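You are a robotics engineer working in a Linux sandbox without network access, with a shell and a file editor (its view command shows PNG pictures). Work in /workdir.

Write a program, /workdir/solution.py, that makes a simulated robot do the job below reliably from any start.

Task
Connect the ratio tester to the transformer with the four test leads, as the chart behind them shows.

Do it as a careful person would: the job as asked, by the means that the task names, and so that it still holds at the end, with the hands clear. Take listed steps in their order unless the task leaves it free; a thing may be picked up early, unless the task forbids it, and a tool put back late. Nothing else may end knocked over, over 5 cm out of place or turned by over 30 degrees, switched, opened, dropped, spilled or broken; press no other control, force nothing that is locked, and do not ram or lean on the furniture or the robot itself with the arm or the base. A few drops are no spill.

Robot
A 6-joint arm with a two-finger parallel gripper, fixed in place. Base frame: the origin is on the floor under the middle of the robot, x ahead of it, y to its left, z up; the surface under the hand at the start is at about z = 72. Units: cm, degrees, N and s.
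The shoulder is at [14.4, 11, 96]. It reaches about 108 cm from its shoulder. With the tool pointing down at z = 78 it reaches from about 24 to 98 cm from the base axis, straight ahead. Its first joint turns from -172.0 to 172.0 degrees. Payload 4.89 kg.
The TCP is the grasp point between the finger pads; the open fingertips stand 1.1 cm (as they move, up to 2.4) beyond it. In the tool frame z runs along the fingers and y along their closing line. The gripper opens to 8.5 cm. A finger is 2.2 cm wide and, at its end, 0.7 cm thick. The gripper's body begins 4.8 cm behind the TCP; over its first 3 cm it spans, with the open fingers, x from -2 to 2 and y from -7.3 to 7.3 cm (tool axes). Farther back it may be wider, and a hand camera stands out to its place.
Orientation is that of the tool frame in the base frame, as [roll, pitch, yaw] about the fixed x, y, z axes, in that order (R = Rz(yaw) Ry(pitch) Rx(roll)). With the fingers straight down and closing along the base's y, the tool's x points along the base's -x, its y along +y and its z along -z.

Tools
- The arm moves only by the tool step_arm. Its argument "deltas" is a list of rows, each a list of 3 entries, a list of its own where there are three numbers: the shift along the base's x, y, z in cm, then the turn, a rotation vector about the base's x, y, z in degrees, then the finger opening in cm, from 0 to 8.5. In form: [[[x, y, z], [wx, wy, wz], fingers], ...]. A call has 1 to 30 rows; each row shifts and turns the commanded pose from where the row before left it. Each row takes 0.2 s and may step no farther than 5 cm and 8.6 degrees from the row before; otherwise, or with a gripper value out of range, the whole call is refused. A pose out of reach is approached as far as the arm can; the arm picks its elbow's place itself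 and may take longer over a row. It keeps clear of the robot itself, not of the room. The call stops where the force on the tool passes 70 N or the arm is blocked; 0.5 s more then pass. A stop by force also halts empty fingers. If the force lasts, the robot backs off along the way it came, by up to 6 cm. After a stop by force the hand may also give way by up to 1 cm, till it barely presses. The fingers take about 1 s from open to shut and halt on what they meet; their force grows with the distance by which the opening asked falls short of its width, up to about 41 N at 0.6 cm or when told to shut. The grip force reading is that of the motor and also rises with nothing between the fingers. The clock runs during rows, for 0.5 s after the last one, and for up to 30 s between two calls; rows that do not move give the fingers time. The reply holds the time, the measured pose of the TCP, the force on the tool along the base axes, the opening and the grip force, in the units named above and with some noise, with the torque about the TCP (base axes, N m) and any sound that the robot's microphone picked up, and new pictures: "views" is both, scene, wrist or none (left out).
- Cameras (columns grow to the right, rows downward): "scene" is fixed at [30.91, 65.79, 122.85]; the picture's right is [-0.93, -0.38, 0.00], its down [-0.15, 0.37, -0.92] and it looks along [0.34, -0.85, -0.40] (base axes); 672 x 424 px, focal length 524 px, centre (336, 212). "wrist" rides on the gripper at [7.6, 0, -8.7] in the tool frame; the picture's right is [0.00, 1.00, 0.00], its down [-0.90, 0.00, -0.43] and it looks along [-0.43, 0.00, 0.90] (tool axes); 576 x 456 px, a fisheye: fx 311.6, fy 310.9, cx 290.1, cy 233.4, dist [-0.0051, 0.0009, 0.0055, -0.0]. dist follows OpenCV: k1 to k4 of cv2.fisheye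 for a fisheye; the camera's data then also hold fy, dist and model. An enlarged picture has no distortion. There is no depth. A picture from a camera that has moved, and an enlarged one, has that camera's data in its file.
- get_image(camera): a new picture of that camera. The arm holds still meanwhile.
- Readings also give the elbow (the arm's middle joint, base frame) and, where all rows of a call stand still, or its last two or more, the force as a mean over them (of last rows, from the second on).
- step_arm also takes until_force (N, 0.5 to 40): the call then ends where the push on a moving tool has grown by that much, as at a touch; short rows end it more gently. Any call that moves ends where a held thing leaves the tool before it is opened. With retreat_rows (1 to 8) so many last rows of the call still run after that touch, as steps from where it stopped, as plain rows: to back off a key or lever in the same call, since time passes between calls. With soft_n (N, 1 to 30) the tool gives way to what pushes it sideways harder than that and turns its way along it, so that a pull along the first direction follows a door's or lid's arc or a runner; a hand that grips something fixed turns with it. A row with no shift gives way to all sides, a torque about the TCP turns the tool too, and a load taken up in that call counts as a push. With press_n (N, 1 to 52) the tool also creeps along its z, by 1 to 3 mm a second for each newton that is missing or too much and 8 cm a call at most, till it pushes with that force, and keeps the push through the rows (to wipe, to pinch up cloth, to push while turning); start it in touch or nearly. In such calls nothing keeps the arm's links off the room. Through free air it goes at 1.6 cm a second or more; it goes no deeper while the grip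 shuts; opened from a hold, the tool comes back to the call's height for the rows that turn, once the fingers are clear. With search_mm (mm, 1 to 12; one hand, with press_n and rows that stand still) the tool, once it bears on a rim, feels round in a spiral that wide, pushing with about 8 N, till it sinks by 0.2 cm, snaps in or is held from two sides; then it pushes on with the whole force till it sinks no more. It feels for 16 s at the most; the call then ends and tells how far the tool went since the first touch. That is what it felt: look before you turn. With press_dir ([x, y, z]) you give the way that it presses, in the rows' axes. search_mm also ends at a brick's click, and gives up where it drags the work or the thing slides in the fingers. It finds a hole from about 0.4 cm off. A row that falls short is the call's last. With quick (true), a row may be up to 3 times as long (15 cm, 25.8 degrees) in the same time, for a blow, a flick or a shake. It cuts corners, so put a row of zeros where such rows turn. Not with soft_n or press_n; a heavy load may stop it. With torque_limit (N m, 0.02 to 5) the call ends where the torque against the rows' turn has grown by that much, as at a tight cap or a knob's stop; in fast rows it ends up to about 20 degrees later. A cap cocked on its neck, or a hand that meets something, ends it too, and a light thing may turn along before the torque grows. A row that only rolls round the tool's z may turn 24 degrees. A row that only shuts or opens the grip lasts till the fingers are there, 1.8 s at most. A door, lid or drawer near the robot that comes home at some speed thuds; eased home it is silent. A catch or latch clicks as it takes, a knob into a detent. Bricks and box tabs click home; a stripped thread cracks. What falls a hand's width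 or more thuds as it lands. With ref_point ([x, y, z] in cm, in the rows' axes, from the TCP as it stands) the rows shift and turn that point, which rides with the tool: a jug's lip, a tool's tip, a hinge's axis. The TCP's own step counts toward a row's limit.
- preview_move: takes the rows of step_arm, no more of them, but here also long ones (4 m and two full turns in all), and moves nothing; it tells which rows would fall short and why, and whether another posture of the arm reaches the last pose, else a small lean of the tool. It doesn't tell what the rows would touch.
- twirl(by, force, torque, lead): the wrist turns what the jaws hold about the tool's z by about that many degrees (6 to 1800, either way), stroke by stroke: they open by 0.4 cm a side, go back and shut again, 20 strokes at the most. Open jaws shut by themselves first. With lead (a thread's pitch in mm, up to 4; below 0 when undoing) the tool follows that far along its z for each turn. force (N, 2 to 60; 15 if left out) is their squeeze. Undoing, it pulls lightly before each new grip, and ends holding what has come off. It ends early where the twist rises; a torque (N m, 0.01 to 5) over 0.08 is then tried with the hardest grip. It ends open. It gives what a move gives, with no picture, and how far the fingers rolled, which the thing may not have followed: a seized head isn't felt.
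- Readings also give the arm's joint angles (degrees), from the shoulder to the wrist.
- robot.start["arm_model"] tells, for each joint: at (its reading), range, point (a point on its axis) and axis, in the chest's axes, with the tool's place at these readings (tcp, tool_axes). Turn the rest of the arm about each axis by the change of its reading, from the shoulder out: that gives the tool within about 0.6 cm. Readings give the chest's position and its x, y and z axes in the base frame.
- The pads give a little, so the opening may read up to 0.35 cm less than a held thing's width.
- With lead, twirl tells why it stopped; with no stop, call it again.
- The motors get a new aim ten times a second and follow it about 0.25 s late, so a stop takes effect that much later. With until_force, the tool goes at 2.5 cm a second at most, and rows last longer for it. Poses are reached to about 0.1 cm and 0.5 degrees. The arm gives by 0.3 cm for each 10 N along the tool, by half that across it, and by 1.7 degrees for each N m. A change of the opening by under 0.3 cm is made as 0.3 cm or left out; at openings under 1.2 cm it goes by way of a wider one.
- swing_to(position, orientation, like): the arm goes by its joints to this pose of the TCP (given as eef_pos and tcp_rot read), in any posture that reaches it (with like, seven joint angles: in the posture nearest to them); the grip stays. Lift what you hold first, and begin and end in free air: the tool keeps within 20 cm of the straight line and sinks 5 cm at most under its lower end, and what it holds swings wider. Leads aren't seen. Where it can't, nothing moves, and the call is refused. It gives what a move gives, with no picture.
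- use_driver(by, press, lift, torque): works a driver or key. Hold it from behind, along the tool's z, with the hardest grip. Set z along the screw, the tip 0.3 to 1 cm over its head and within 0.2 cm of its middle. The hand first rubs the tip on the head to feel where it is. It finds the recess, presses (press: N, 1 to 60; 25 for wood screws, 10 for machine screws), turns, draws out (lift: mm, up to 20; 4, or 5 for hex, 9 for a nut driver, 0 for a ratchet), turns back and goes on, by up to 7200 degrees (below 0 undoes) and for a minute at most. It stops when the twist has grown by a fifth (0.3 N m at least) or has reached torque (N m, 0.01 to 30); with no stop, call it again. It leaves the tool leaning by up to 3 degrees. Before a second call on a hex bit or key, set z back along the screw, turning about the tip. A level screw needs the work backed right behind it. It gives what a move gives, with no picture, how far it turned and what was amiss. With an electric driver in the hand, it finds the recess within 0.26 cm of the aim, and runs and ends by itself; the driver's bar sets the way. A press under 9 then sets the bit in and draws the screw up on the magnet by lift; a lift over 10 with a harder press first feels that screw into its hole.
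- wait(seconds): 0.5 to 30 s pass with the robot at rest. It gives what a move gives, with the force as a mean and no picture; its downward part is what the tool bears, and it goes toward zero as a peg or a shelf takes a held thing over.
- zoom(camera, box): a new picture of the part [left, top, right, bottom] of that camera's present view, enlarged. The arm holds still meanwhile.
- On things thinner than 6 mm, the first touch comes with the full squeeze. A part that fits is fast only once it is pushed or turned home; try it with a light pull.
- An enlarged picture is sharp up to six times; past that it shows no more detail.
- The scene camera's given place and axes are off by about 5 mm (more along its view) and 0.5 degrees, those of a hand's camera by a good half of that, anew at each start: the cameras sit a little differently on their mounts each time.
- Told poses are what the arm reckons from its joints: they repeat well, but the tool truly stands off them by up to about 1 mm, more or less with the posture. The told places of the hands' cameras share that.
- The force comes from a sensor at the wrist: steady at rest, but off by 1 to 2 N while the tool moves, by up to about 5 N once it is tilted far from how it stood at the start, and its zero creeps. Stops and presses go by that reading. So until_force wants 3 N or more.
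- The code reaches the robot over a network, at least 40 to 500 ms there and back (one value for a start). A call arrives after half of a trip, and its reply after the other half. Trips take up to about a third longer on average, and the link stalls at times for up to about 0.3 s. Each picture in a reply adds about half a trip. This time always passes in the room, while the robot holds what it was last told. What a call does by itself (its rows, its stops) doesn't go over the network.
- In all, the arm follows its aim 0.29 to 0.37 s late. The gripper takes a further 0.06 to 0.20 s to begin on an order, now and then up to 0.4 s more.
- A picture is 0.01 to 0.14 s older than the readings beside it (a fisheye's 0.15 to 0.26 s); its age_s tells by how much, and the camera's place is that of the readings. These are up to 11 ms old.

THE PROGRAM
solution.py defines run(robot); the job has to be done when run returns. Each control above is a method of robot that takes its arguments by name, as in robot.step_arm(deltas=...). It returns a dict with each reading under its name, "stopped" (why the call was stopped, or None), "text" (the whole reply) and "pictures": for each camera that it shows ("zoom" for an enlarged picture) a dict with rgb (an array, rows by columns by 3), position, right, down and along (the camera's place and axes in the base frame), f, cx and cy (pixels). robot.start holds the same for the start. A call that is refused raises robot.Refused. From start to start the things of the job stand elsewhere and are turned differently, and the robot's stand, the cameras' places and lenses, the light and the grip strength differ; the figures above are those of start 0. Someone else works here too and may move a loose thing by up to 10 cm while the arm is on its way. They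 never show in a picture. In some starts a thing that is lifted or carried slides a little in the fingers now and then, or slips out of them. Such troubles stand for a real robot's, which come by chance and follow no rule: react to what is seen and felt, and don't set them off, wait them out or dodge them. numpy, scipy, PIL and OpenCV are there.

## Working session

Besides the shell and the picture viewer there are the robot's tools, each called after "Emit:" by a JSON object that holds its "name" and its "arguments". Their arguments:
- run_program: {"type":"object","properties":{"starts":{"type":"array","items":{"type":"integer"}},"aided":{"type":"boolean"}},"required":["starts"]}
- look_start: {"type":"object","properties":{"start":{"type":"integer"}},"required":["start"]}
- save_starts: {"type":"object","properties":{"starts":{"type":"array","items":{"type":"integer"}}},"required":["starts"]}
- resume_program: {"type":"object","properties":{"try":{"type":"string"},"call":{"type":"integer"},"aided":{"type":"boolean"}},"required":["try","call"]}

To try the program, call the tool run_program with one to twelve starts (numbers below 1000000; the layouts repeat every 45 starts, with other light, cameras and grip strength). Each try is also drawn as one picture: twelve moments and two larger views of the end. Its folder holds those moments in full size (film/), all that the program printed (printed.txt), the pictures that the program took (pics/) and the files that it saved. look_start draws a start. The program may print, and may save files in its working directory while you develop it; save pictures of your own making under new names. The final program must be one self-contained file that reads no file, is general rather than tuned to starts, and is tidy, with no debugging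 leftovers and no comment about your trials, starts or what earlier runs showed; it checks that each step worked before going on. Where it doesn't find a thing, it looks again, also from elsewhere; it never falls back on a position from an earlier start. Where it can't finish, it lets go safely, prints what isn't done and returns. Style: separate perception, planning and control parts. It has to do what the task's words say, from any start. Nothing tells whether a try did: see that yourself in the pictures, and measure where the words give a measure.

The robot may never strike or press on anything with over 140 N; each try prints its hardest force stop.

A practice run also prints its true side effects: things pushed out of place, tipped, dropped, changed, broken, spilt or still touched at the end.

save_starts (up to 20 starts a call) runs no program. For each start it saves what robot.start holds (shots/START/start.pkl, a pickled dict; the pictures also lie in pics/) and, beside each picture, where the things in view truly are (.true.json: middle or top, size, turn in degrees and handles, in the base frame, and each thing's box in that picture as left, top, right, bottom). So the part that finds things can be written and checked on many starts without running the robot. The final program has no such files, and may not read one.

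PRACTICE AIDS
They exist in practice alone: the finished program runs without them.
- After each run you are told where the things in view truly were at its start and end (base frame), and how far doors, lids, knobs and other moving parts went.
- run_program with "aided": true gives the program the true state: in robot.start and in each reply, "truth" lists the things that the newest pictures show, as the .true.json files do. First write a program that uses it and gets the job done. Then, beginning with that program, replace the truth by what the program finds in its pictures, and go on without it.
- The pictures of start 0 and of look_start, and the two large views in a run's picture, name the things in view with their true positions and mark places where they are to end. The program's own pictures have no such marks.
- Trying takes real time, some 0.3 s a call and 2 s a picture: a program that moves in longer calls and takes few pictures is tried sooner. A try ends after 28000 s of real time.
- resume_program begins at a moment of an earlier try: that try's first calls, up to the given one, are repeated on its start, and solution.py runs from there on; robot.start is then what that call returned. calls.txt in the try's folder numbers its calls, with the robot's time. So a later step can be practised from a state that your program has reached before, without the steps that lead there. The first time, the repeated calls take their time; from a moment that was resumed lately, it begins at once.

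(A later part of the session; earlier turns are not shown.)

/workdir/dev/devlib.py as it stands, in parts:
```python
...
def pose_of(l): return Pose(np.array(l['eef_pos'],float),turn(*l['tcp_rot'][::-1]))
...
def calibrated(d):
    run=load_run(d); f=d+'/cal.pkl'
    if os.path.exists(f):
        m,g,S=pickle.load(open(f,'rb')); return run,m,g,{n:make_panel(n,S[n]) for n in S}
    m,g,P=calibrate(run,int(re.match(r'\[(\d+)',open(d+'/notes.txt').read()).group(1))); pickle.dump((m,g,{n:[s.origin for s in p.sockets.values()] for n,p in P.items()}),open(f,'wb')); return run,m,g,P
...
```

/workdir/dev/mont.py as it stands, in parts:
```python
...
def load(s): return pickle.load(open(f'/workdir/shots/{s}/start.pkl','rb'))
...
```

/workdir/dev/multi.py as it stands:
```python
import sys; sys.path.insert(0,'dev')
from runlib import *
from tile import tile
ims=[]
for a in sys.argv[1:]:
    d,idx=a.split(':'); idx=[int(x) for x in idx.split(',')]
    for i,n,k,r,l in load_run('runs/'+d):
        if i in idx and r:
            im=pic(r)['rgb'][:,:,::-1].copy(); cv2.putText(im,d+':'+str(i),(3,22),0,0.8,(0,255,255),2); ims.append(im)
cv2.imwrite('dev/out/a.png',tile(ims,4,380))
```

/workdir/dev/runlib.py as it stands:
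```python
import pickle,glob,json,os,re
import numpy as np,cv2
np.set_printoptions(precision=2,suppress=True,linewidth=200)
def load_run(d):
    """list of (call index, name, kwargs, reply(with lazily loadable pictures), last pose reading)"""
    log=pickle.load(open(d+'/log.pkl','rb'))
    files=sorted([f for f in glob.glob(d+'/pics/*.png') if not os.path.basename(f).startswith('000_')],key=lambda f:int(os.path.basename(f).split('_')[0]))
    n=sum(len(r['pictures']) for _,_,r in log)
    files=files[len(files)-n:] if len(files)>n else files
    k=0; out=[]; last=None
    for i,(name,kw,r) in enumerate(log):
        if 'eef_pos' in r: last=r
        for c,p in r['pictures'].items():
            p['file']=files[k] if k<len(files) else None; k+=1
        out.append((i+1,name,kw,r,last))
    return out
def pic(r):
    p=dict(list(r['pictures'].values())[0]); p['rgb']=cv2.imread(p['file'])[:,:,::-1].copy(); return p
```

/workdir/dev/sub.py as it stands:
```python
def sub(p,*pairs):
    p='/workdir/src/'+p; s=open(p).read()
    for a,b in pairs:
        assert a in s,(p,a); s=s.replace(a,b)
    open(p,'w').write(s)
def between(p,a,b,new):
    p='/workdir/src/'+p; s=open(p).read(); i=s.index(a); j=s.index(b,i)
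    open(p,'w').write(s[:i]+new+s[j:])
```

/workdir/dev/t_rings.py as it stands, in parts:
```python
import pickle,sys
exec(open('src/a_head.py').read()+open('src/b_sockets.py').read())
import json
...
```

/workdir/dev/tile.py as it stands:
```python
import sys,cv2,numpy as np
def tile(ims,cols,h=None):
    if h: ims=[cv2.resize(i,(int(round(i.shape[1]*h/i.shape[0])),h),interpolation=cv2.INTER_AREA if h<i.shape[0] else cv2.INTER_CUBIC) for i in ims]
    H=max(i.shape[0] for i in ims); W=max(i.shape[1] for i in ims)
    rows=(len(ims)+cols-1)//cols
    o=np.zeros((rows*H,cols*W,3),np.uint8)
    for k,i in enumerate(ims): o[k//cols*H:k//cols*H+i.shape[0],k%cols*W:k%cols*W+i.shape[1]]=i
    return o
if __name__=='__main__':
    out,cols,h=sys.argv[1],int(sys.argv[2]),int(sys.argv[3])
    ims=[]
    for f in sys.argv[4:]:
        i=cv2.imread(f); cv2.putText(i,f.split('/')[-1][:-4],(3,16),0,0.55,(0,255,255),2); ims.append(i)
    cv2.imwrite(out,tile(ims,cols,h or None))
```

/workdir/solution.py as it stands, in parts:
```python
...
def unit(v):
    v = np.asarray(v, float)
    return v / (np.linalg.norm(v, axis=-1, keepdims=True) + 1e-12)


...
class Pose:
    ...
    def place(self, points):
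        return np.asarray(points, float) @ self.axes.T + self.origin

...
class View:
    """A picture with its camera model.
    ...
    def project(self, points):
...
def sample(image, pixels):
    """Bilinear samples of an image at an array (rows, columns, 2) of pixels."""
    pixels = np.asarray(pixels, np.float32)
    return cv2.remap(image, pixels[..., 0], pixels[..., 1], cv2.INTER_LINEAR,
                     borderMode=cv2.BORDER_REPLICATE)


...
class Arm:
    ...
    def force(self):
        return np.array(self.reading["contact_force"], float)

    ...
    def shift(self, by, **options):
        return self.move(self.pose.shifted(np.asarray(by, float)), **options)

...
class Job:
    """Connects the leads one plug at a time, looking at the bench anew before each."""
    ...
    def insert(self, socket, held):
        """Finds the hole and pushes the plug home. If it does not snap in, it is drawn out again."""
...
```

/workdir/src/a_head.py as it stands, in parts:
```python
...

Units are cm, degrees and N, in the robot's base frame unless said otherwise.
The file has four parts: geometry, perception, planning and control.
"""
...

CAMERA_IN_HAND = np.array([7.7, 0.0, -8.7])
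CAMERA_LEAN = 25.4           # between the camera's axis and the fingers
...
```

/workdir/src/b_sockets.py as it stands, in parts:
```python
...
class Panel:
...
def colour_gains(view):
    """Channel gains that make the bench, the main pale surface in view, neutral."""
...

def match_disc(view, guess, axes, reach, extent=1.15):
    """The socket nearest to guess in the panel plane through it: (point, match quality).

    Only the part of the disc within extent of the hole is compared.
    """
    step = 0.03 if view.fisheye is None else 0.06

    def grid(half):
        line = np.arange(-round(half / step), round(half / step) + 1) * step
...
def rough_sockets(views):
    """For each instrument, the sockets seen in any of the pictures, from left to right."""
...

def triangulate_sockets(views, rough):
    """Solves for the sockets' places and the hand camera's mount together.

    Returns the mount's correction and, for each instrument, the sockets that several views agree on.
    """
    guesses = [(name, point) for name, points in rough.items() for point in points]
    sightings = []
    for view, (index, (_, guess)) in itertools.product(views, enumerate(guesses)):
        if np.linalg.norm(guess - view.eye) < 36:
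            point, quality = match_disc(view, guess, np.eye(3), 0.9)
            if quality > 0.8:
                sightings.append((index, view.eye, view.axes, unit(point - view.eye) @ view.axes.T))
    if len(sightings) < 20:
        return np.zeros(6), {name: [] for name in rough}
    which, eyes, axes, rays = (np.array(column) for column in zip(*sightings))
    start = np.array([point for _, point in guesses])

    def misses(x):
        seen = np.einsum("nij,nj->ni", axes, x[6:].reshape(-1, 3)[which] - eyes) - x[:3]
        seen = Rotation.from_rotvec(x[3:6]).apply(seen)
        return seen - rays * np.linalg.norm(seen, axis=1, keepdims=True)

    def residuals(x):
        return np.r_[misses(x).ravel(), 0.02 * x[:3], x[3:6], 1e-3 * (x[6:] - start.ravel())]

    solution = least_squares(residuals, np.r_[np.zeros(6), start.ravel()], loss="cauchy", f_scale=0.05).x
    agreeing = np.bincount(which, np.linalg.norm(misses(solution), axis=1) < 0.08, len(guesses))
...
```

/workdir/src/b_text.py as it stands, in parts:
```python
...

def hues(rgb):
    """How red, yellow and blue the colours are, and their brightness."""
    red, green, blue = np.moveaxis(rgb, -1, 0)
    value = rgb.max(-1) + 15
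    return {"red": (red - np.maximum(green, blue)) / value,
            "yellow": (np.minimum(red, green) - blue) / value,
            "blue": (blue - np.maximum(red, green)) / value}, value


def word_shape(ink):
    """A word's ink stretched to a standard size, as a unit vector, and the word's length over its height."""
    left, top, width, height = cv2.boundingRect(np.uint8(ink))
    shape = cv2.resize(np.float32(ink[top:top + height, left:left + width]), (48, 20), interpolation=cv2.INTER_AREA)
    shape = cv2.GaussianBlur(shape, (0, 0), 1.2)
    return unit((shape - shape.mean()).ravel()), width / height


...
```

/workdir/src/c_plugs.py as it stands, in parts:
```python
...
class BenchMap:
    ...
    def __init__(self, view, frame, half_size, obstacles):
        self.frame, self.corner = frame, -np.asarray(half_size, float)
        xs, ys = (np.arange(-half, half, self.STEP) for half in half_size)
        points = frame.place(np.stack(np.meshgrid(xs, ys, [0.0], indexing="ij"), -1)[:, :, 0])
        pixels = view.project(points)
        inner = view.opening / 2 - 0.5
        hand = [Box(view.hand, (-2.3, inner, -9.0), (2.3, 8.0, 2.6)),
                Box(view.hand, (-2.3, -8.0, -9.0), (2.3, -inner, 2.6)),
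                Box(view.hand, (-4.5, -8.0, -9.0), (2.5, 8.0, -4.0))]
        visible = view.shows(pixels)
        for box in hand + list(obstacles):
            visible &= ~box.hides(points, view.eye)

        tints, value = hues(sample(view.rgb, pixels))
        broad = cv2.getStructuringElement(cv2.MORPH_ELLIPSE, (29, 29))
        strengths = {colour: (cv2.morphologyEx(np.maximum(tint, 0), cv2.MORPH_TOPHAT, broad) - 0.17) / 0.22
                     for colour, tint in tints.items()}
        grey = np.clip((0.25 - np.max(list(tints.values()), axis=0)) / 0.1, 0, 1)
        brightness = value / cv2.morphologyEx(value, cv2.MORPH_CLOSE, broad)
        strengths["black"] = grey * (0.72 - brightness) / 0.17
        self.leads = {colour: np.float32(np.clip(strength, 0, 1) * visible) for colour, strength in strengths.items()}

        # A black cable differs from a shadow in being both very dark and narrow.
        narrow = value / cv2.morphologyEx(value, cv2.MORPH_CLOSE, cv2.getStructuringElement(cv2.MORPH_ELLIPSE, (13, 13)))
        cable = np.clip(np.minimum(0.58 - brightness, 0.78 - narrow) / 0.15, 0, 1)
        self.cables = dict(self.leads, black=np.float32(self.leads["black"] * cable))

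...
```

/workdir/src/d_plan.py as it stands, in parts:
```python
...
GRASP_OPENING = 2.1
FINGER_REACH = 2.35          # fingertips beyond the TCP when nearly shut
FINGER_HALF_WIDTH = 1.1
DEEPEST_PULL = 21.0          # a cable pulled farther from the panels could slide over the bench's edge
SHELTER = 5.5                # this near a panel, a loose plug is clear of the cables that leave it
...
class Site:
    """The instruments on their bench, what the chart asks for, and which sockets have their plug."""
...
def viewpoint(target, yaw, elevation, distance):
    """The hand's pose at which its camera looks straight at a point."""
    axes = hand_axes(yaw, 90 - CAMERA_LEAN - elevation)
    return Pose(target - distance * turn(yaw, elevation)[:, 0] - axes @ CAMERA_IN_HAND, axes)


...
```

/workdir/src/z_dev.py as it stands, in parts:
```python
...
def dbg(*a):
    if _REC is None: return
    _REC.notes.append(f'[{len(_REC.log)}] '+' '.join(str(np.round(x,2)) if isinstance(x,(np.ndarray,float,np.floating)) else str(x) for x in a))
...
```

```bash
cd /workdir && cat > dev/t_panels.py <<'E'
from devlib import *
import devlib
from multiprocessing import Pool
devlib.dbg=lambda *a:None
D={}
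for d in sorted(glob.glob('runs/01[4-9]_*')+glob.glob('runs/02*_*')):
    if os.path.exists(d+'/notes.txt') and 'site' in open(d+'/notes.txt').readline(): D[int(d.split('start')[1])%45]=d
def f(d):
    run,m,g,P=calibrated(d); out=[]
    V=[View(pic(r),m,g) for i,n,k,r,l in run if n=='get_image' and i<=28]
    for n in ('tester','transformer'):
        fr=P[n].frame; v=max(V,key=lambda v:unit(fr.origin-v.eye)[0]-abs(np.linalg.norm(fr.origin-v.eye)-24)/50)
        a,u=np.meshgrid(np.arange(13,-13,-0.1),np.arange(4.6,-1,-0.1))
        out.append(sample(v.rgb,v.project(fr.place(np.stack([0*a,a,u],-1)))))
    return np.uint8(np.clip(np.hstack(out),0,255))[:,:,::-1]
ims=Pool(8).map(f,[D[k] for k in sorted(D)])
print(len(D),'missing',[k for k in range(45) if k not in D])
while len(ims)%3: ims.append(0*ims[0])
cv2.imwrite('dev/out/a.png',np.vstack([np.hstack(ims[i:i+3]) for i in range(0,len(ims),3)]))
E
python dev/t_panels.py; sed -n '594p;773p' solution.py
```

```text
45 missing []
        narrow = value / cv2.morphologyEx(value, cv2.MORPH_CLOSE, cv2.getStructuringElement(cv2.MORPH_ELLIPSE, (13, 13)))
    return board, [viewpoint(board.place((-5, 0, 6)), *station) for station in ((0, 8, 45), (-12, 14, 48), (12, 14, 48))]
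```

View /workdir/dev/out/a.png

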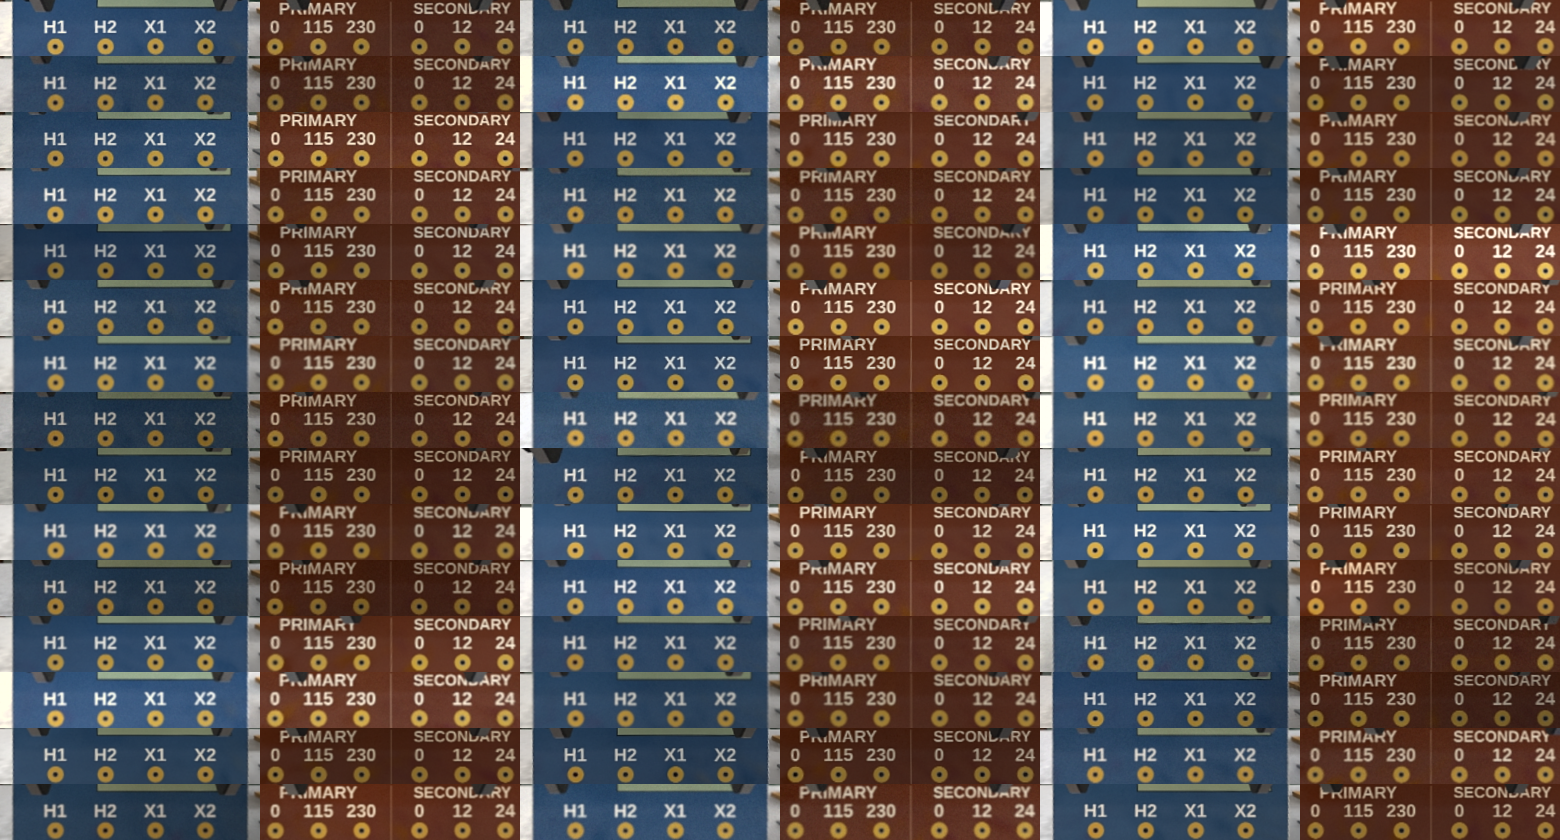

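```bash
cd /workdir && python - <<'E'
import sys; sys.path.insert(0,'/workdir/dev')
from sub import *
sub('c_plugs.py',('''        broad = cv2.getStructuringElement(cv2.MORPH_ELLIPSE, (29, 29))
''','''        broad, slim = (cv2.getStructuringElement(cv2.MORPH_ELLIPSE, (size, size)) for size in (29, 13))
'''),('cv2.MORPH_CLOSE, cv2.getStructuringElement(cv2.MORPH_ELLIPSE, (13, 13)))','cv2.MORPH_CLOSE, slim)'))
sub('d_plan.py',('''    return board, [viewpoint(board.place((-5, 0, 6)), *station) for station in ((0, 8, 45), (-12, 14, 48), (12, 14, 48))]
''','''    target = board.place((-5, 0, 6))
    return board, [viewpoint(target, *station) for station in ((0, 8, 45), (-12, 14, 48), (12, 14, 48))]
'''))
s=open('/workdir/src/b_text.py').read(); a=s.index('def hues'); b=s.index('def word_shape'); h=s[a:b]
open('/workdir/src/b_text.py','w').write(s[:a]+s[b:])
sub('b_sockets.py',('def match_disc(',h+'def match_disc('))
sub('a_head.py',('''Units are cm, degrees and N, in the robot's base frame unless said otherwise.
''','''The hand camera finds the sockets, reads the chart and finds the plugs. Each plug is
grasped, measured in the hand, pushed into its socket till it snaps, and checked by sight.

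Units are cm, degrees and N, in the robot's base frame unless said otherwise.
'''))
E
dev/build.sh; cat >> solution.py <<'E'

_n={'push':0,'gap':0}
_push=Job.push
def _p(self,forward,distance):
    _n['push']+=1
    if _n['push']==1:
        self.arm.shift((distance-0.25)*forward); self.arm.shift(-max(-self.arm.force@forward-2,0)/33*forward); self.arm.sounds+='snap'; dbg('INJECT short'); return
    _push(self,forward,distance)
    if _n['push']==3: self.arm.sounds=''; dbg('INJECT deaf')
Job.push=_p
_rel=Job.release
def _r(self,colour,socket):
    g=_rel(self,colour,socket); _n['gap']+=1
    if _n['gap'] in (4,5): dbg('INJECT gap'); return 0.25
    return g
Job.release=_r
E
```

```text
1462 solution.py
```

Emit:
{"name": "run_program", "arguments": {"starts": [27,37]}}

```text
start 27: the program ran to its end; ended at 622 s after 388 calls; force stops 0; side effects: none; picture: runs/023_start27/film.png
truly, at the start (base frame, cm): red test lead middle [49.4, 9.8, 72.2]; red plug middle [58.2, 18.4, 72.6], turned -73.0 degrees; red plug middle [61.5, 7.7, 72.6], turned -73.0 degrees; black test lead middle [49.9, -11.0, 72.2]; black plug middle [56.4, -0.6, 72.6], turned -59.0 degrees; black plug middle [62.1, -10.2, 72.6], turned -59.0 degrees; yellow test lead middle [47.0, -28.7, 72.2]; yellow plug middle [56.0, -20.4, 72.6], turned -75.0 degrees; yellow plug middle [58.9, -31.2, 72.6], turned -75.0 degrees; blue test lead middle [49.7, -47.9, 72.2]; blue plug middle [58.9, -39.8, 72.6], turned -76.0 degrees; blue plug middle [61.6, -50.6, 72.6], turned -76.0 degrees
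truly, at the end (base frame, cm): red test lead middle [57.9, -14.3, 75.7]; red plug middle [67.2, -30.6, 77.5], turned -90.0 degrees; red plug middle [67.2, 6.0, 77.5], turned -90.0 degrees; black test lead middle [58.3, -9.1, 73.7]; black plug middle [67.2, 1.0, 77.5], turned -90.0 degrees; black plug middle [67.2, -22.0, 77.5], turned -90.0 degrees; yellow test lead middle [58.1, -23.8, 74.2]; yellow plug middle [67.2, -4.0, 77.5], turned -90.0 degrees; yellow plug middle [67.2, -40.7, 77.5], turned -91.0 degrees; blue test lead middle [56.9, -20.5, 74.7]; blue plug middle [67.2, -36.4, 77.5], turned -90.0 degrees; blue plug middle [67.2, -9.0, 77.5], turned -90.0 degrees
All four leads are connected.
events: STEP 9, SEARCH 1, NOT SEATED 1, RESEAT 2, DRAWN OUT 1

start 37: the program ran to its end; ended at 1522 s after 765 calls; force stops 0; side effects: none; picture: runs/023_start37/film.png
truly, at the start (base frame, cm): red test lead middle [48.9, 12.4, 72.2]; red plug middle [60.9, 9.9, 72.6], turned -129.0 degrees; red plug middle [53.9, 1.2, 72.6], turned -129.0 degrees; black test lead middle [47.7, -12.8, 72.2]; black plug middle [58.8, -7.8, 72.6], turned -93.0 degrees; black plug middle [58.2, -19.0, 72.6], turned -93.0 degrees; yellow test lead middle [39.7, -25.1, 72.3]; yellow plug middle [51.6, -25.3, 72.6], turned -116.0 degrees; yellow plug middle [46.8, -35.2, 72.6], turned -119.0 degrees; blue test lead middle [43.8, -55.7, 72.2]; blue plug middle [53.6, -48.3, 72.6], turned -80.0 degrees; blue plug middle [55.5, -59.3, 72.6], turned -80.0 degrees
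truly, at the end (base frame, cm): red test lead middle [52.5, -18.9, 76.3]; red plug middle [62.1, -35.6, 77.5], turned 89.0 degrees; red plug middle [62.2, 1.0, 77.5], turned -90.0 degrees; black test lead middle [51.1, -13.9, 73.6]; black plug middle [62.2, -4.0, 77.5], turned -90.0 degrees; black plug middle [62.2, -27.0, 77.5], turned -90.0 degrees; yellow test lead middle [53.1, -27.6, 74.7]; yellow plug middle [62.2, -9.0, 77.5], turned -90.0 degrees; yellow plug middle [62.2, -45.7, 77.5], turned -90.0 degrees; blue test lead middle [53.1, -26.2, 74.3]; blue plug middle [62.2, -41.4, 77.5], turned -90.0 degrees; blue plug middle [62.2, -14.0, 77.5], turned -90.0 degrees
All four leads are connected.
events: STEP 24, FAILED 3, COVERED 1, SKIM 3, UNFIT 11, SEARCH 2, NOT SEATED 1, RESEAT 2, DRAWN OUT 1
```

```bash
cd /workdir && for d in runs/023_*; do grep -E "STEP|INJECT|gap fit|push|SEATED|RESEAT|DRAWN|put down|  in |held fit|UNFIT" $d/notes.txt | sed 's/  */ /g; s/err -//' | cut -c1-80 | head -36; echo; done
```

```text
[33] STEP red [-7.18 1.64] 19 -> H1
[46] held fit 1.0 [-0.13 0.03 2.26] 19.68 
[48] in [ 0.48 -0. 0.02] [-1.3 -0.1 -0.5]
[50] INJECT short
[53] gap fit red 0.98 0.59
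[63] push 6 [-29.5 -1.7 7.2] snap
[67] gap fit red 0.89 -0.01
[67] RESEAT -0.01 snap
[75] STEP black [-12.27 -6.72] 32 -> H2
[88] held fit 1.0 [-0.18 0.03 2.35] 20.07 
[90] in [ 0.57 -0. -0.06] [-1.1 -0.2 -0.7]
[97] push 7 [-28.5 0.6 3.6] snap
[98] INJECT deaf
[98] NOT SEATED [ 1.47 0.03 -0.1 ] 
[102] held fit 1.0 [-0.17 0.01 2.36] 20.16 
[104] in [ 0.52 0.01 -0.07] [-5.7 1.5 1. ]
[110] push 6 [-22.7 0. 2.9] snap
[114] gap fit black 1.0 -0.08
[122] STEP blue [ -9.82 -45.88] 14 -> SECONDARY 0
[135] held fit 1.0 [-0.22 -0. 2.28] 19.62 
[137] in [ 0.64 -0.03 0.01] [-3.8 0.2 0.4]
[142] push 5 [-18.4 2.7 2.1] snap
[146] gap fit blue 0.98 -0.02
[146] INJECT gap
[160] push 10 [-48.1 2.3 4.9] 
[164] gap fit blue 0.93 0.03
[164] INJECT gap
[164] RESEAT 0.25 
[167] DRAWN OUT 1.32 [ 0.1 -1.1 0.1] pop
[169] put down [ -5.5 -42.25] [ 0.07 -0. 0.17] 1.32
[177] STEP blue [ -5.48 -42.32] 2 -> SECONDARY 0
[190] held fit 1.0 [-0.23 0.02 2.3 ] 19.58 
[192] in [ 0.64 0.02 -0.01] [-3.3 -1.2 1.9]
[198] push 6 [-25.7 0.8 4.4] snap
[202] gap fit blue 1.0 -0.05
[210] STEP yellow [ -9.77 -37.34] 15 -> SECONDARY 12

[36] STEP red [-9.77 0.31] -38 -> H1
[49] held fit 0.6 [-0.27 0.49 2.16] 31.25 
[52] held fit 1.0 [-0.11 0.49 2.25] 21.48 
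[54] in [0.42 0.04 0.04] [ 1.1 -1.3 0.5]
[56] INJECT short
[59] gap fit red 0.95 0.54
[70] push 7 [-31.3 -10.6 8.6] snap
[74] gap fit red 0.89 0.0
[74] RESEAT 0.0 snap
[85] STEP black [-4.92 -8.9 ] -3 -> H2
[102] STEP black [-4.75 -8.69] -2 -> H2
[115] held fit 0.69 [-0.57 0.26 2.82] 26.43 
[115] UNFIT
[117] put down [-5.5 -4.89] [-0.02 -0.04 -0.06] 1.27
[128] STEP black [-5.61 -4.55] 1 -> H2
[148] STEP black [-5.67 -4.43] 3 -> H2
[168] STEP blue [-10.04 -49.35] 10 -> SECONDARY 0
[181] held fit 0.56 [-0.2 0.34 2.01] 28.18 
[181] UNFIT
[183] put down [ -5.5 -42.39] [-0.06 -0.06 -0.03] 1.27
[191] STEP blue [ -5.53 -42.03] 11 -> SECONDARY 0
[204] held fit 0.69 [0.04 0.45 1.47] 36.51 
[204] UNFIT
[206] put down [ -5.5 -42.39] [ 0.01 -0.05 -0.03] 1.27
[214] STEP blue [ -5.57 -42.07] 11 -> SECONDARY 0
[227] held fit 1.0 [-0.23 0.52 2.29] 19.94 
[229] in [ 0.29 0.01 -0.02] [0.4 0. 0.7]
[236] push 5 [-22.4 3.5 4.7] snap
[237] INJECT deaf
[237] NOT SEATED [ 1.47 -0.02 -0.01] 
[241] held fit 1.0 [-0.23 0.52 2.29] 19.38 
[243] in [0.54 0.02 0.03] [-0.3 -0.1 -0.3]
[250] push 7 [-24.1 3.8 2.7] snap
[254] gap fit blue 0.99 -0.0
[262] STEP yellow [-16.87 -36.06] -29 -> SECONDARY 12
[275] held fit 1.0 [-0.21 0.5 2.29] 20.35 
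```

```bash
cd /workdir && grep -h "site" runs/023_start37/notes.txt runs/019_start37/notes.txt runs/020_start82/notes.txt; grep -E "pregrasp|grasp|hole|firm" runs/023_start37/notes.txt | sed 's/  */ /g; s/err -//' | head -24 | cut -c1-80; echo; for d in runs/01[6-9]_* runs/02*_*; do echo $d $(grep -h site $d/notes.txt | cut -d'[' -f3) $(grep "held fit" $d/notes.txt | sed 's/.*held fit [0-9.]* \[ *//' | awk '{s+=$2;n++} END{if(n) printf "y %.2f", s/n}'); done | awk '{print}' | sed 's/runs\///' | awk '{v=$NF; if (v<0) v=-v; if ($(NF-1)=="y" && v>0.12) print}'; python dev/multi.py 023_start37:43,49,52,92,98,115,181,227
```

```text
[27] site 63.48 1.45 72.1 [ 0.69  0.4  -0.09  0.    0.02  0.01]
[27] site 63.48 1.45 72.1 [ 0.69  0.4  -0.09  0.    0.02  0.01]
[27] site 63.53 1.08 72.05 [ 0.03 -0.18 -0.06  0.    0.    0.01]
[43] pregrasp 1.0 [ 0.04 0.08 -0.03] 
[46] grasp 0.03 1.27 36.6
[49] firm fit 0.34 [ 0.01 -0.02 0.02] False
[49] hole 0.73 [-0. 0.15 -0.01] False
[52] firm fit 0.68 [-0. -0.04 -0.01] False
[52] hole 0.83 [-0. 0.07 -0.04] True
[92] pregrasp 0.99 [ 0.09 0.02 -0.05] 
[95] grasp FAILED 0.96
[109] pregrasp 0.99 [ 0.14 -0.01 -0.05] 
[112] grasp 0.06 1.27 36.6
[115] firm fit 0.36 [-0. 0.19 -0. ] False
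[135] pregrasp 0.98 [ 0.12 0.04 -0.05] 
[138] grasp FAILED 0.92
[155] pregrasp 0.98 [ 0.13 0.03 -0.05] 
[158] grasp FAILED 1.06
[175] pregrasp 1.0 [ 0. -0.03 0.02] 
[178] grasp -0.0 1.27 36.6
[181] firm fit 0.36 [0.02 0.35 0.03] False
[198] pregrasp 1.0 [ 0.05 -0.02 0.01] 
[201] grasp -0.05 1.32 36.9
[204] firm fit 0.36 [0.01 0.35 0.02] False
[221] pregrasp 1.0 [ 0.06 -0.02 0.02] 
[224] grasp 0.01 1.32 36.8
[227] firm fit 1.0 [0.02 0.46 0.02] False

016_start34 -0.16 -0.02 -0.2 0. -0. -0.01] y -0.14
016_start57 -0.07 0.2 0.54 -0.01 0. 0. ] y 0.16
017_start20 -0.11 0.03 -0.18 0.01 -0. -0. ] y -0.21
018_start20 -0.14 -0. -0.15 0.01 -0. -0.01] y -0.21
020_start77 0.08 0.18 0.25 0. 0. 0. ] y 0.16
023_start37 0.69 0.4 -0.09 0. 0.02 0.01] y 0.43Traceback (most recent call last):
  File "/workdir/dev/multi.py", line 9, in <module>
    im=pic(r)['rgb'][:,:,::-1].copy(); cv2.putText(im,d+':'+str(i),(3,22),0,0.8,(0,255,255),2); ims.append(im)
       ~~~^^^
  File "/workdir/dev/runlib.py", line 18, in pic
    p=dict(list(r['pictures'].values())[0]); p['rgb']=cv2.imread(p['file'])[:,:,::-1].copy(); return p
           ~~~~~~~~~~~~~~~~~~~~~~~~~~~~^^^
IndexError: list index out of range
```

View /workdir/dev/out/a.png

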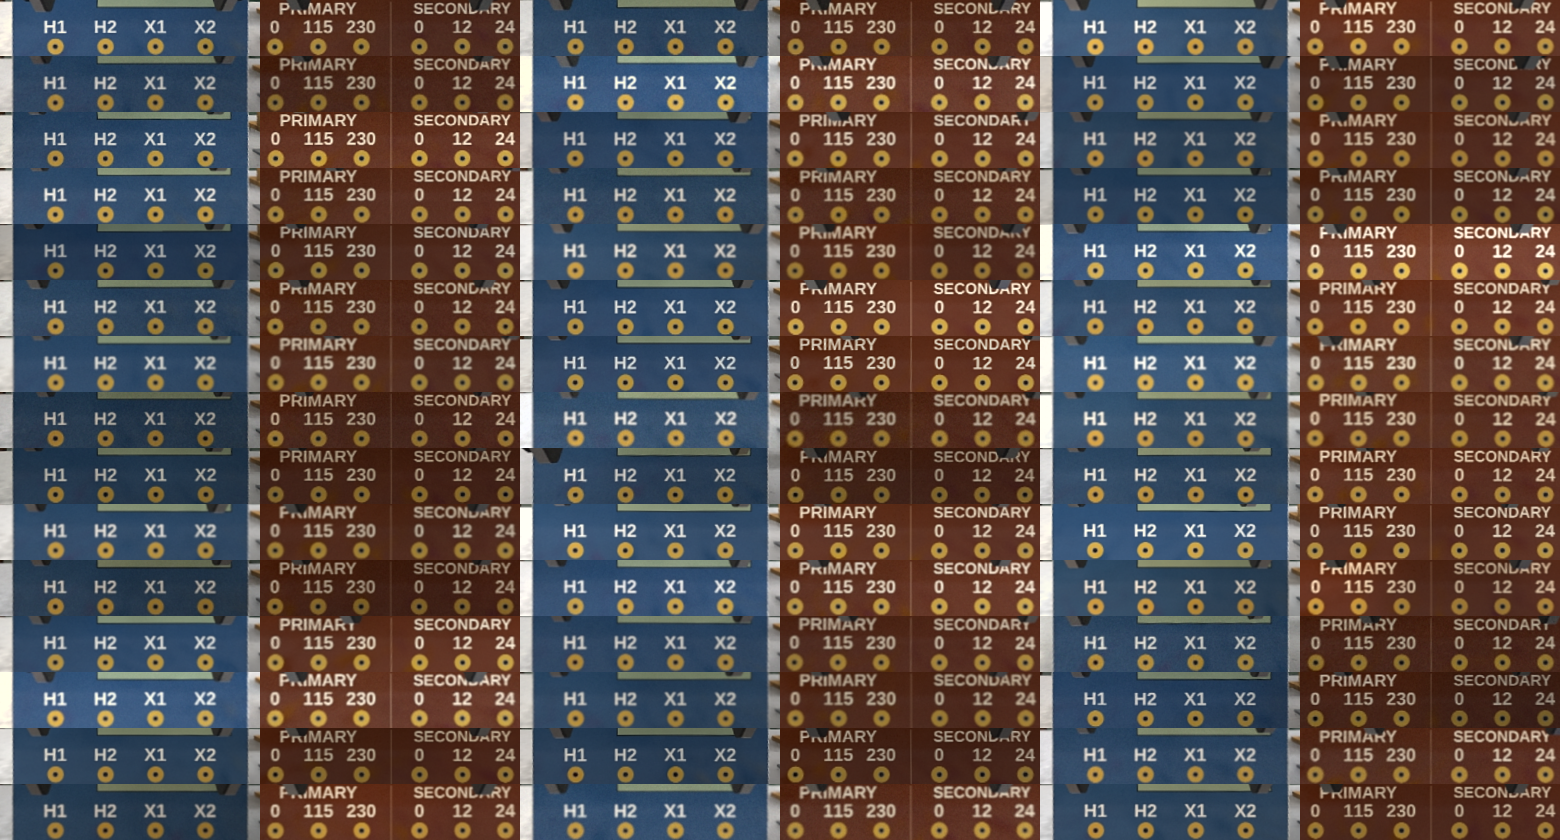

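```bash
cd /workdir && cat > dev/t_cal.py <<'E'
from devlib import *
import devlib
np.set_printoptions(precision=3,suppress=True,linewidth=200)
OFF=[0,-5,-10,-15,-28,-32.3,-36.6,-42.4,-46.7,-51.0]
for d in sys.argv[1:]:
    run,m,g,P=calibrated('runs/'+d); site=Site(list(P.values()))
    W=[(i,r,l) for i,n,k,r,l in run if n=='get_image' and i<=27][1:]
    V=[View(pic(r),m,g) for i,r,l in W]
    S=np.array([s.origin for s in site.sockets.values()])
    T=np.c_[np.full(10,round((site.front-3.5)/5)*5+3.5),round((site.left-1)/5)*5+1+np.array(OFF),np.full(10,77.5)]
    print(d,'mount',m,'socket err',(S-T).mean(0),(S-T)[:,1])
    obs=[]
    for k,v in enumerate(V):
        for j,s in enumerate(S):
            if np.linalg.norm(s-v.eye)<36:
                p,q=match_disc(v,s,np.eye(3),0.9)
                if q>0.8: obs.append((k,j,v.project(p)))
    def res(x,X):
        VV=[View(dict(v.picture,rgb=np.zeros((2,2,3))),x) for v in V]
        return np.array([VV[k].project(X[j])-p for k,j,p in obs])
    x=least_squares(lambda x:res(x,T).ravel(),m,loss='soft_l1').x
    print(' mount from truth',x)
    for name,r in (('own',res(m,S)),('truth',res(x,T))):
        ks=np.array([o[0] for o in obs]); print(' ',name,'rms',r.std().round(2),[tuple(r[ks==k].mean(0).round(1).tolist()) for k in range(len(V))],np.bincount(ks))
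    print('  age',[pic(r).get('age_s') for i,r,l in W])
E
python dev/t_cal.py 023_start37 018_start20 020_start82 022_start1001
```

```text
023_start37 mount [ 0.692  0.401 -0.089  0.003  0.017  0.005] socket err [0.062 0.426 0.098] [0.451 0.48  0.479 0.428 0.399 0.403 0.45  0.451 0.407 0.315]
 mount from truth [ 0.286 -0.013 -0.037  0.014  0.017  0.003]
  own rms 0.46 [(-0.0, 0.5), (-0.6, 0.1), (0.1, -0.3), (0.4, 0.0), (-0.1, -0.0), (-0.4, 0.0), (-0.1, 0.2), (0.9, -0.6)] [4 5 4 6 6 7 6 7]
  truth rms 1.06 [(0.0, 2.9), (-1.0, 0.5), (0.3, -1.6), (-0.1, 0.3), (0.0, 1.7), (-0.7, -0.2), (0.7, -1.4), (0.6, -0.7)] [4 5 4 6 6 7 6 7]
  age [0.172, 0.156, 0.159, 0.153, 0.18, 0.18, 0.183, 0.167]
018_start20 mount [-0.143 -0.004 -0.146  0.006 -0.005 -0.006] socket err [-0.033 -0.107 -0.142] [-0.125 -0.137 -0.132 -0.102 -0.081 -0.088 -0.122 -0.116 -0.097 -0.069]
 mount from truth [ 0.     0.209 -0.234  0.003 -0.003 -0.005]
  own rms 0.23 [(0.1, 0.0), (0.2, -0.0), (-0.0, 0.2), (-0.3, -0.2), (0.1, -0.1), (0.2, -0.0), (0.1, 0.1), (-0.4, 0.2)] [4 5 4 6 6 6 6 7]
  truth rms 0.42 [(0.7, -0.5), (0.4, -0.2), (-0.4, 0.6), (-0.0, -0.1), (-0.1, -0.4), (0.2, -0.5), (-0.1, 0.6), (-0.5, 0.5)] [4 5 4 6 6 6 6 7]
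  age [0.233, 0.234, 0.226, 0.217, 0.232, 0.223, 0.214, 0.229]
020_start82 mount [ 0.029 -0.183 -0.064  0.001  0.001  0.006] socket err [0.054 0.064 0.052] [0.08  0.077 0.075 0.068 0.073 0.065 0.051 0.057 0.054 0.038]
 mount from truth [-0.013 -0.282 -0.043  0.002  0.002  0.006]
  own rms 0.11 [(-0.0, 0.0), (0.0, -0.1), (-0.1, -0.1), (0.1, 0.1), (-0.1, 0.1), (0.0, 0.0), (-0.1, 0.0), (0.2, -0.1)] [4 5 4 6 6 7 6 7]
  truth rms 0.27 [(-0.4, 0.3), (-0.1, -0.1), (0.2, -0.4), (-0.2, 0.1), (-0.4, 0.3), (0.0, -0.1), (0.5, -0.2), (0.3, -0.1)] [4 5 4 6 6 7 6 7]
  age [0.199, 0.186, 0.183, 0.214, 0.188, 0.185, 0.206, 0.194]
022_start1001 mount [ 0.035  0.125 -0.201 -0.001 -0.001  0.004] socket err [-0.04   0.028 -0.017] [0.023 0.026 0.03  0.033 0.04  0.032 0.025 0.029 0.026 0.018]
 mount from truth [ 0.023  0.172 -0.187 -0.002 -0.001  0.004]
  own rms 0.07 [(0.1, 0.2), (0.0, -0.1), (0.0, -0.0), (-0.0, -0.1), (-0.0, -0.0), (0.0, 0.0), (-0.0, 0.1), (0.0, -0.1)] [4 5 4 6 6 7 6 7]
  truth rms 0.18 [(0.5, 0.2), (-0.0, 0.1), (-0.3, -0.2), (-0.0, -0.2), (0.2, 0.1), (-0.0, 0.1), (-0.2, 0.0), (-0.0, -0.1)] [4 5 4 6 6 7 6 7]
  age [0.197, 0.213, 0.22, 0.203, 0.199, 0.202, 0.218, 0.225]
```

```bash
cd /workdir && cat > dev/t_cal2.py <<'E'
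from devlib import *
import devlib
np.set_printoptions(precision=3,suppress=True,linewidth=200)
OFF=[0,-5,-10,-15,-28,-32.3,-36.6,-42.4,-46.7,-51.0]
for d in sys.argv[1:]:
    run,m,g,P=calibrated('runs/'+d); site=Site(list(P.values()))
    W=[(i,r,l) for i,n,k,r,l in run if n=='get_image' and i<=27][1:]
    V=[View(pic(r),m,g) for i,r,l in W]
    S=np.array([s.origin for s in site.sockets.values()])
    T=np.c_[np.full(10,round((site.front-3.5)/5)*5+3.5),round((site.left-1)/5)*5+1+np.array(OFF),np.full(10,77.5)]
    p0=V[0].picture; print(d,{k:p0[k] for k in('f','fy','cx','cy','dist')})
    obs=[]
    for k,v in enumerate(V):
        for j,s in enumerate(S):
            if np.linalg.norm(s-v.eye)<36:
                p,q=match_disc(v,s,np.eye(3),0.9)
                if q>0.8: obs.append((k,j,v.project(p)))
    def res(x):
        x=np.r_[x,np.zeros(11-len(x))]
        VV=[View(dict(v.picture,rgb=np.zeros((2,2,3)),f=p0['f']*(1+x[6]),fy=p0['fy']*(1+x[6]+x[10]),cx=p0['cx']+x[7],cy=p0['cy']+x[8],dist=np.array(p0['dist'])+[x[9],0,0,0]),x[:6]) for v in V]
        return np.array([VV[k].project(T[j])-p for k,j,p in obs]).ravel()
    for n in (6,7,9,11):
        s=least_squares(res,np.r_[m,np.zeros(n-6)],loss='soft_l1',x_scale='jac'); print('  ',n,s.fun.std().round(2),s.x)
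E
python dev/t_cal2.py 023_start37 018_start20 016_start57 022_start1001; python - <<'E'
import pickle
L=pickle.load(open('/workdir/runs/023_start37/log.pkl','rb'))
for i,(n,k,q) in enumerate(L[:14]): print(i+1,n,q.get('clock'),q.get('eef_pos'),q.get('tcp_rot'),{c:p['position'] for c,p in q['pictures'].items()})
E
```

```text
023_start37 {'f': 311.6, 'fy': 310.9, 'cx': 290.1, 'cy': 233.4, 'dist': array([-0.005,  0.001,  0.005, -0.   ])}
   6 1.06 [ 0.286 -0.013 -0.037  0.014  0.017  0.003]
   7 1.05 [ 0.283  0.003  0.097  0.014  0.017  0.003 -0.005]
   9 0.89 [  0.151   0.012   0.289   0.015   0.305   0.003  -0.013 -90.037   0.284]
   11 0.88 [  0.212  -0.138   0.188   0.02    0.321   0.002  -0.007 -94.536   0.145  -0.004   0.009]
018_start20 {'f': 311.6, 'fy': 310.9, 'cx': 290.1, 'cy': 233.4, 'dist': array([-0.005,  0.001,  0.005, -0.   ])}
   6 0.42 [ 0.     0.209 -0.234  0.003 -0.003 -0.005]
   7 0.42 [ 0.014  0.21  -0.363  0.002 -0.002 -0.005  0.005]
   9 0.39 [ 0.038  0.172 -0.357  0.004 -0.097 -0.005  0.004 29.712 -0.04 ]
   11 0.36 [ 0.024  0.714 -0.256 -0.018 -0.115 -0.007  0.003 35.088 -0.235 -0.003 -0.039]
016_start57 {'f': 311.6, 'fy': 310.9, 'cx': 290.1, 'cy': 233.4, 'dist': array([-0.005,  0.001,  0.005, -0.   ])}
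   6 0.58 [-0.264  0.305  0.515 -0.01   0.002  0.004]
   7 0.57 [-0.257  0.297  0.372 -0.01   0.003  0.004  0.005]
   9 0.48 [ -0.31    0.22    0.427  -0.004   0.173   0.005   0.002 -53.785   0.687]
   11 0.48 [ -0.332   0.448   0.533  -0.014   0.178   0.006  -0.002 -55.432   0.592   0.002  -0.018]
022_start1001 {'f': 311.6, 'fy': 310.9, 'cx': 290.1, 'cy': 233.4, 'dist': array([-0.005,  0.001,  0.005, -0.   ])}
   6 0.18 [ 0.023  0.172 -0.187 -0.002 -0.001  0.004]
   7 0.18 [ 0.023  0.174 -0.268 -0.002 -0.001  0.004  0.003]
   9 0.18 [ 0.021  0.177 -0.27  -0.     0.009  0.004  0.003 -2.91   0.489]
   11 0.17 [ 0.022  0.087 -0.437  0.004  0.005  0.004  0.01  -1.75   0.619 -0.005  0.006]
1 step_arm 2.2 [45.01, -21.98, 107.97] [-179.9, 22.1, -179.7] {}
2 wait 3.6 [44.98, -21.96, 107.97] [-179.9, 22.0, -179.7] {}
3 get_image None None None {'wrist': array([ 34.57, -22.04, 113.19])}
4 step_arm 7.1 [55.64, -0.79, 87.04] [179.8, 32.6, 144.7] {}
5 wait 8.5 [55.65, -0.79, 87.05] [179.8, 32.6, 144.8] {}
6 get_image None None None {'wrist': array([46.49,  5.63, 90.22])}
7 step_arm 11.7 [58.98, -6.15, 92.02] [180.0, 2.7, 180.0] {}
8 wait 13.1 [58.99, -6.15, 92.02] [-179.9, 2.7, 179.9] {}
9 get_image None None None {'wrist': array([ 50.86,  -6.12, 100.37])}
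10 step_arm 16.3 [55.6, -11.34, 87.11] [-179.8, 32.2, -144.9] {}
11 wait 17.7 [55.61, -11.33, 87.11] [-179.8, 32.2, -145.0] {}
12 get_image None None None {'wrist': array([ 46.47, -17.74,  90.38])}
13 step_arm 20.6 [52.39, -6.19, 85.3] [180.0, 43.0, -179.9] {}
14 wait 22.1 [52.39, -6.2, 85.29] [180.0, 43.0, -179.9] {}
```

```bash
cd /workdir && python - <<'E'
import sys; sys.path.insert(0,'/workdir/dev')
from sub import *
sub('b_sockets.py',('''def triangulate_sockets(views, rough):
    """Solves for the sockets' places and the hand camera's mount together.
''','''def finger_offset(views):
    """How far to its right the camera seems to see the middle between the open fingers, found by their symmetry."""
    step = 0.02
    across, along = np.meshgrid(np.arange(-350, 351) * step, np.arange(-2.0, 1.0, 0.1))
    spots = np.stack([np.full_like(across, FINGER_HALF_WIDTH), across, along], -1)
    fingers = np.median([sample(np.log(view.rgb.max(-1) + 20), view.project(view.hand.place(spots)))
                         for view in views], axis=0)
    edges = cv2.Sobel(cv2.GaussianBlur(fingers, (0, 0), 2.0), -1, 1, 0)
    matches = cv2.matchTemplate(edges, -edges[:, ::-1][:, 80:-80], cv2.TM_CCORR)[0]
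    return (matches.argmax() - 80) * step / 2


def triangulate_sockets(views, rough):
    """Solves for the sockets' places and the hand camera's mount together.
'''),
('''    start = np.array([point for _, point in guesses])
''','''    start = np.array([point for _, point in guesses])
    between_fingers = views[0].axes @ (views[0].hand.place((FINGER_HALF_WIDTH, 0.0, -0.5)) - views[0].eye)
    offset = finger_offset(views)
'''),
('''        return np.r_[misses(x).ravel(), 0.02 * x[:3], x[3:6], 1e-3 * (x[6:] - start.ravel())]
''','''        drift = Rotation.from_rotvec(x[3:6]).apply(between_fingers - x[:3]) - between_fingers
        return np.r_[misses(x).ravel(), np.full(NF, drift[0] - offset), PW * x[:3], RW * x[3:6],
                     1e-3 * (x[6:] - start.ravel())]
'''))
sub('a_head.py',('CAMERA_IN_HAND =','''FINGER_REACH = 2.35          # fingertips beyond the TCP when nearly shut
FINGER_HALF_WIDTH = 1.1
CAMERA_IN_HAND ='''))
sub('d_plan.py',('''FINGER_REACH = 2.35          # fingertips beyond the TCP when nearly shut
FINGER_HALF_WIDTH = 1.1
''',''))
E
cat > dev/t_cal3.py <<'E'
import os; os.environ['OMP_NUM_THREADS']='1'; os.environ['OPENBLAS_NUM_THREADS']='1'
from devlib import *
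import devlib
from multiprocessing import Pool
cv2.setNumThreads(1)
np.set_printoptions(precision=2,suppress=True,linewidth=200)
OFF=[0,-5,-10,-15,-28,-32.3,-36.6,-42.4,-46.7,-51.0]
D={}
for d in sorted(glob.glob('runs/01[6-9]_*')+glob.glob('runs/02*_*')):
    if 'held fit' in open(d+'/notes.txt').read(): D[int(d.split('start')[1])]=d
def load(d):
    run=load_run(d); t=open(d+'/notes.txt').read(); n0=int(re.match(r'\[(\d+)',t).group(1))
    W=[(pic(r),pose_of(run[j-1][4])) for j,(i,n,k,r,l) in enumerate(run) if n=='get_image' and i<=n0]
    ys=[float(x) for x in re.findall(r'held fit [\d.]+ \[ *\S+ +(\S+)',t)]
    return W,np.median(ys)
def f(d):
    W,y=load(d); g=colour_gains(View(W[0][0])); W=W[1:]
    V=lambda m:[View(p,m,g,h) for p,h in W]
    out=[]
    R0=rough_sockets(V(np.zeros(6)))
    for NF,PW,RW in CASES:
        devlib.NF,devlib.PW,devlib.RW=NF,PW,RW
        m,S=triangulate_sockets(V(np.zeros(6)),R0); c,S=triangulate_sockets(V(m),rough_sockets(V(m))); m=m+c
        if sum(map(len,S.values()))!=10: out.append(np.full(5,np.nan)); continue
        S=np.array(sorted(S['tester']+S['transformer'],key=lambda p:-p[1]))
        T=np.c_[np.full(10,round((S[0,0]-3.5)/5)*5+3.5),round((S[0,1]-1)/5)*5+1+np.array(OFF),np.full(10,77.5)]
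        out.append(np.r_[(S-T).mean(0),finger_offset(V(m)),y])
    return out
CASES=eval(sys.argv[1])
ds=list(D.values())
A=np.array(Pool(os.cpu_count()).map(f,ds)); print(len(ds),os.cpu_count())
for i,c in enumerate(CASES):
    a=A[:,i]; print(c,'fails',np.isnan(a[:,0]).sum(),'mean',np.nanmean(a[:,:4],0),'std',np.nanstd(a[:,:4],0),'max',np.nanmax(abs(a[:,:4]),0))
if CASES[0]==(0,0.02,1):
    a=A[:,0]; e=a[:,3]-a[:,4]; print('finger offset - held y: mean %.3f std %.3f max %.3f'%(np.nanmean(e),np.nanstd(e),np.nanmax(abs(e))),np.polyfit(a[:,3],a[:,4],1))
E
time python dev/t_cal3.py '[(0,0.02,1),(6,0.02,1),(6,0.1,1),(6,0.2,6)]'
```

```text
55 2
(0, 0.02, 1) fails 0 mean [-0.02 -0.   -0.02  0.02] std [0.04 0.09 0.05 0.1 ] max [0.17 0.43 0.14 0.53]
(6, 0.02, 1) fails 1 mean [-0.02 -0.02 -0.02  0.  ] std [0.04 0.05 0.04 0.01] max [0.16 0.18 0.14 0.03]
(6, 0.1, 1) fails 0 mean [-0.02 -0.01 -0.02  0.01] std [0.04 0.07 0.04 0.07] max [0.16 0.4  0.14 0.51]
(6, 0.2, 6) fails 1 mean [-0.02 -0.02 -0.02  0.  ] std [0.04 0.05 0.04 0.01] max [0.16 0.18 0.14 0.03]
finger offset - held y: mean -0.004 std 0.015 max 0.040 [0.93 0.01]
real	3m40.891s
user	7m9.522s
sys	0m6.446s
```

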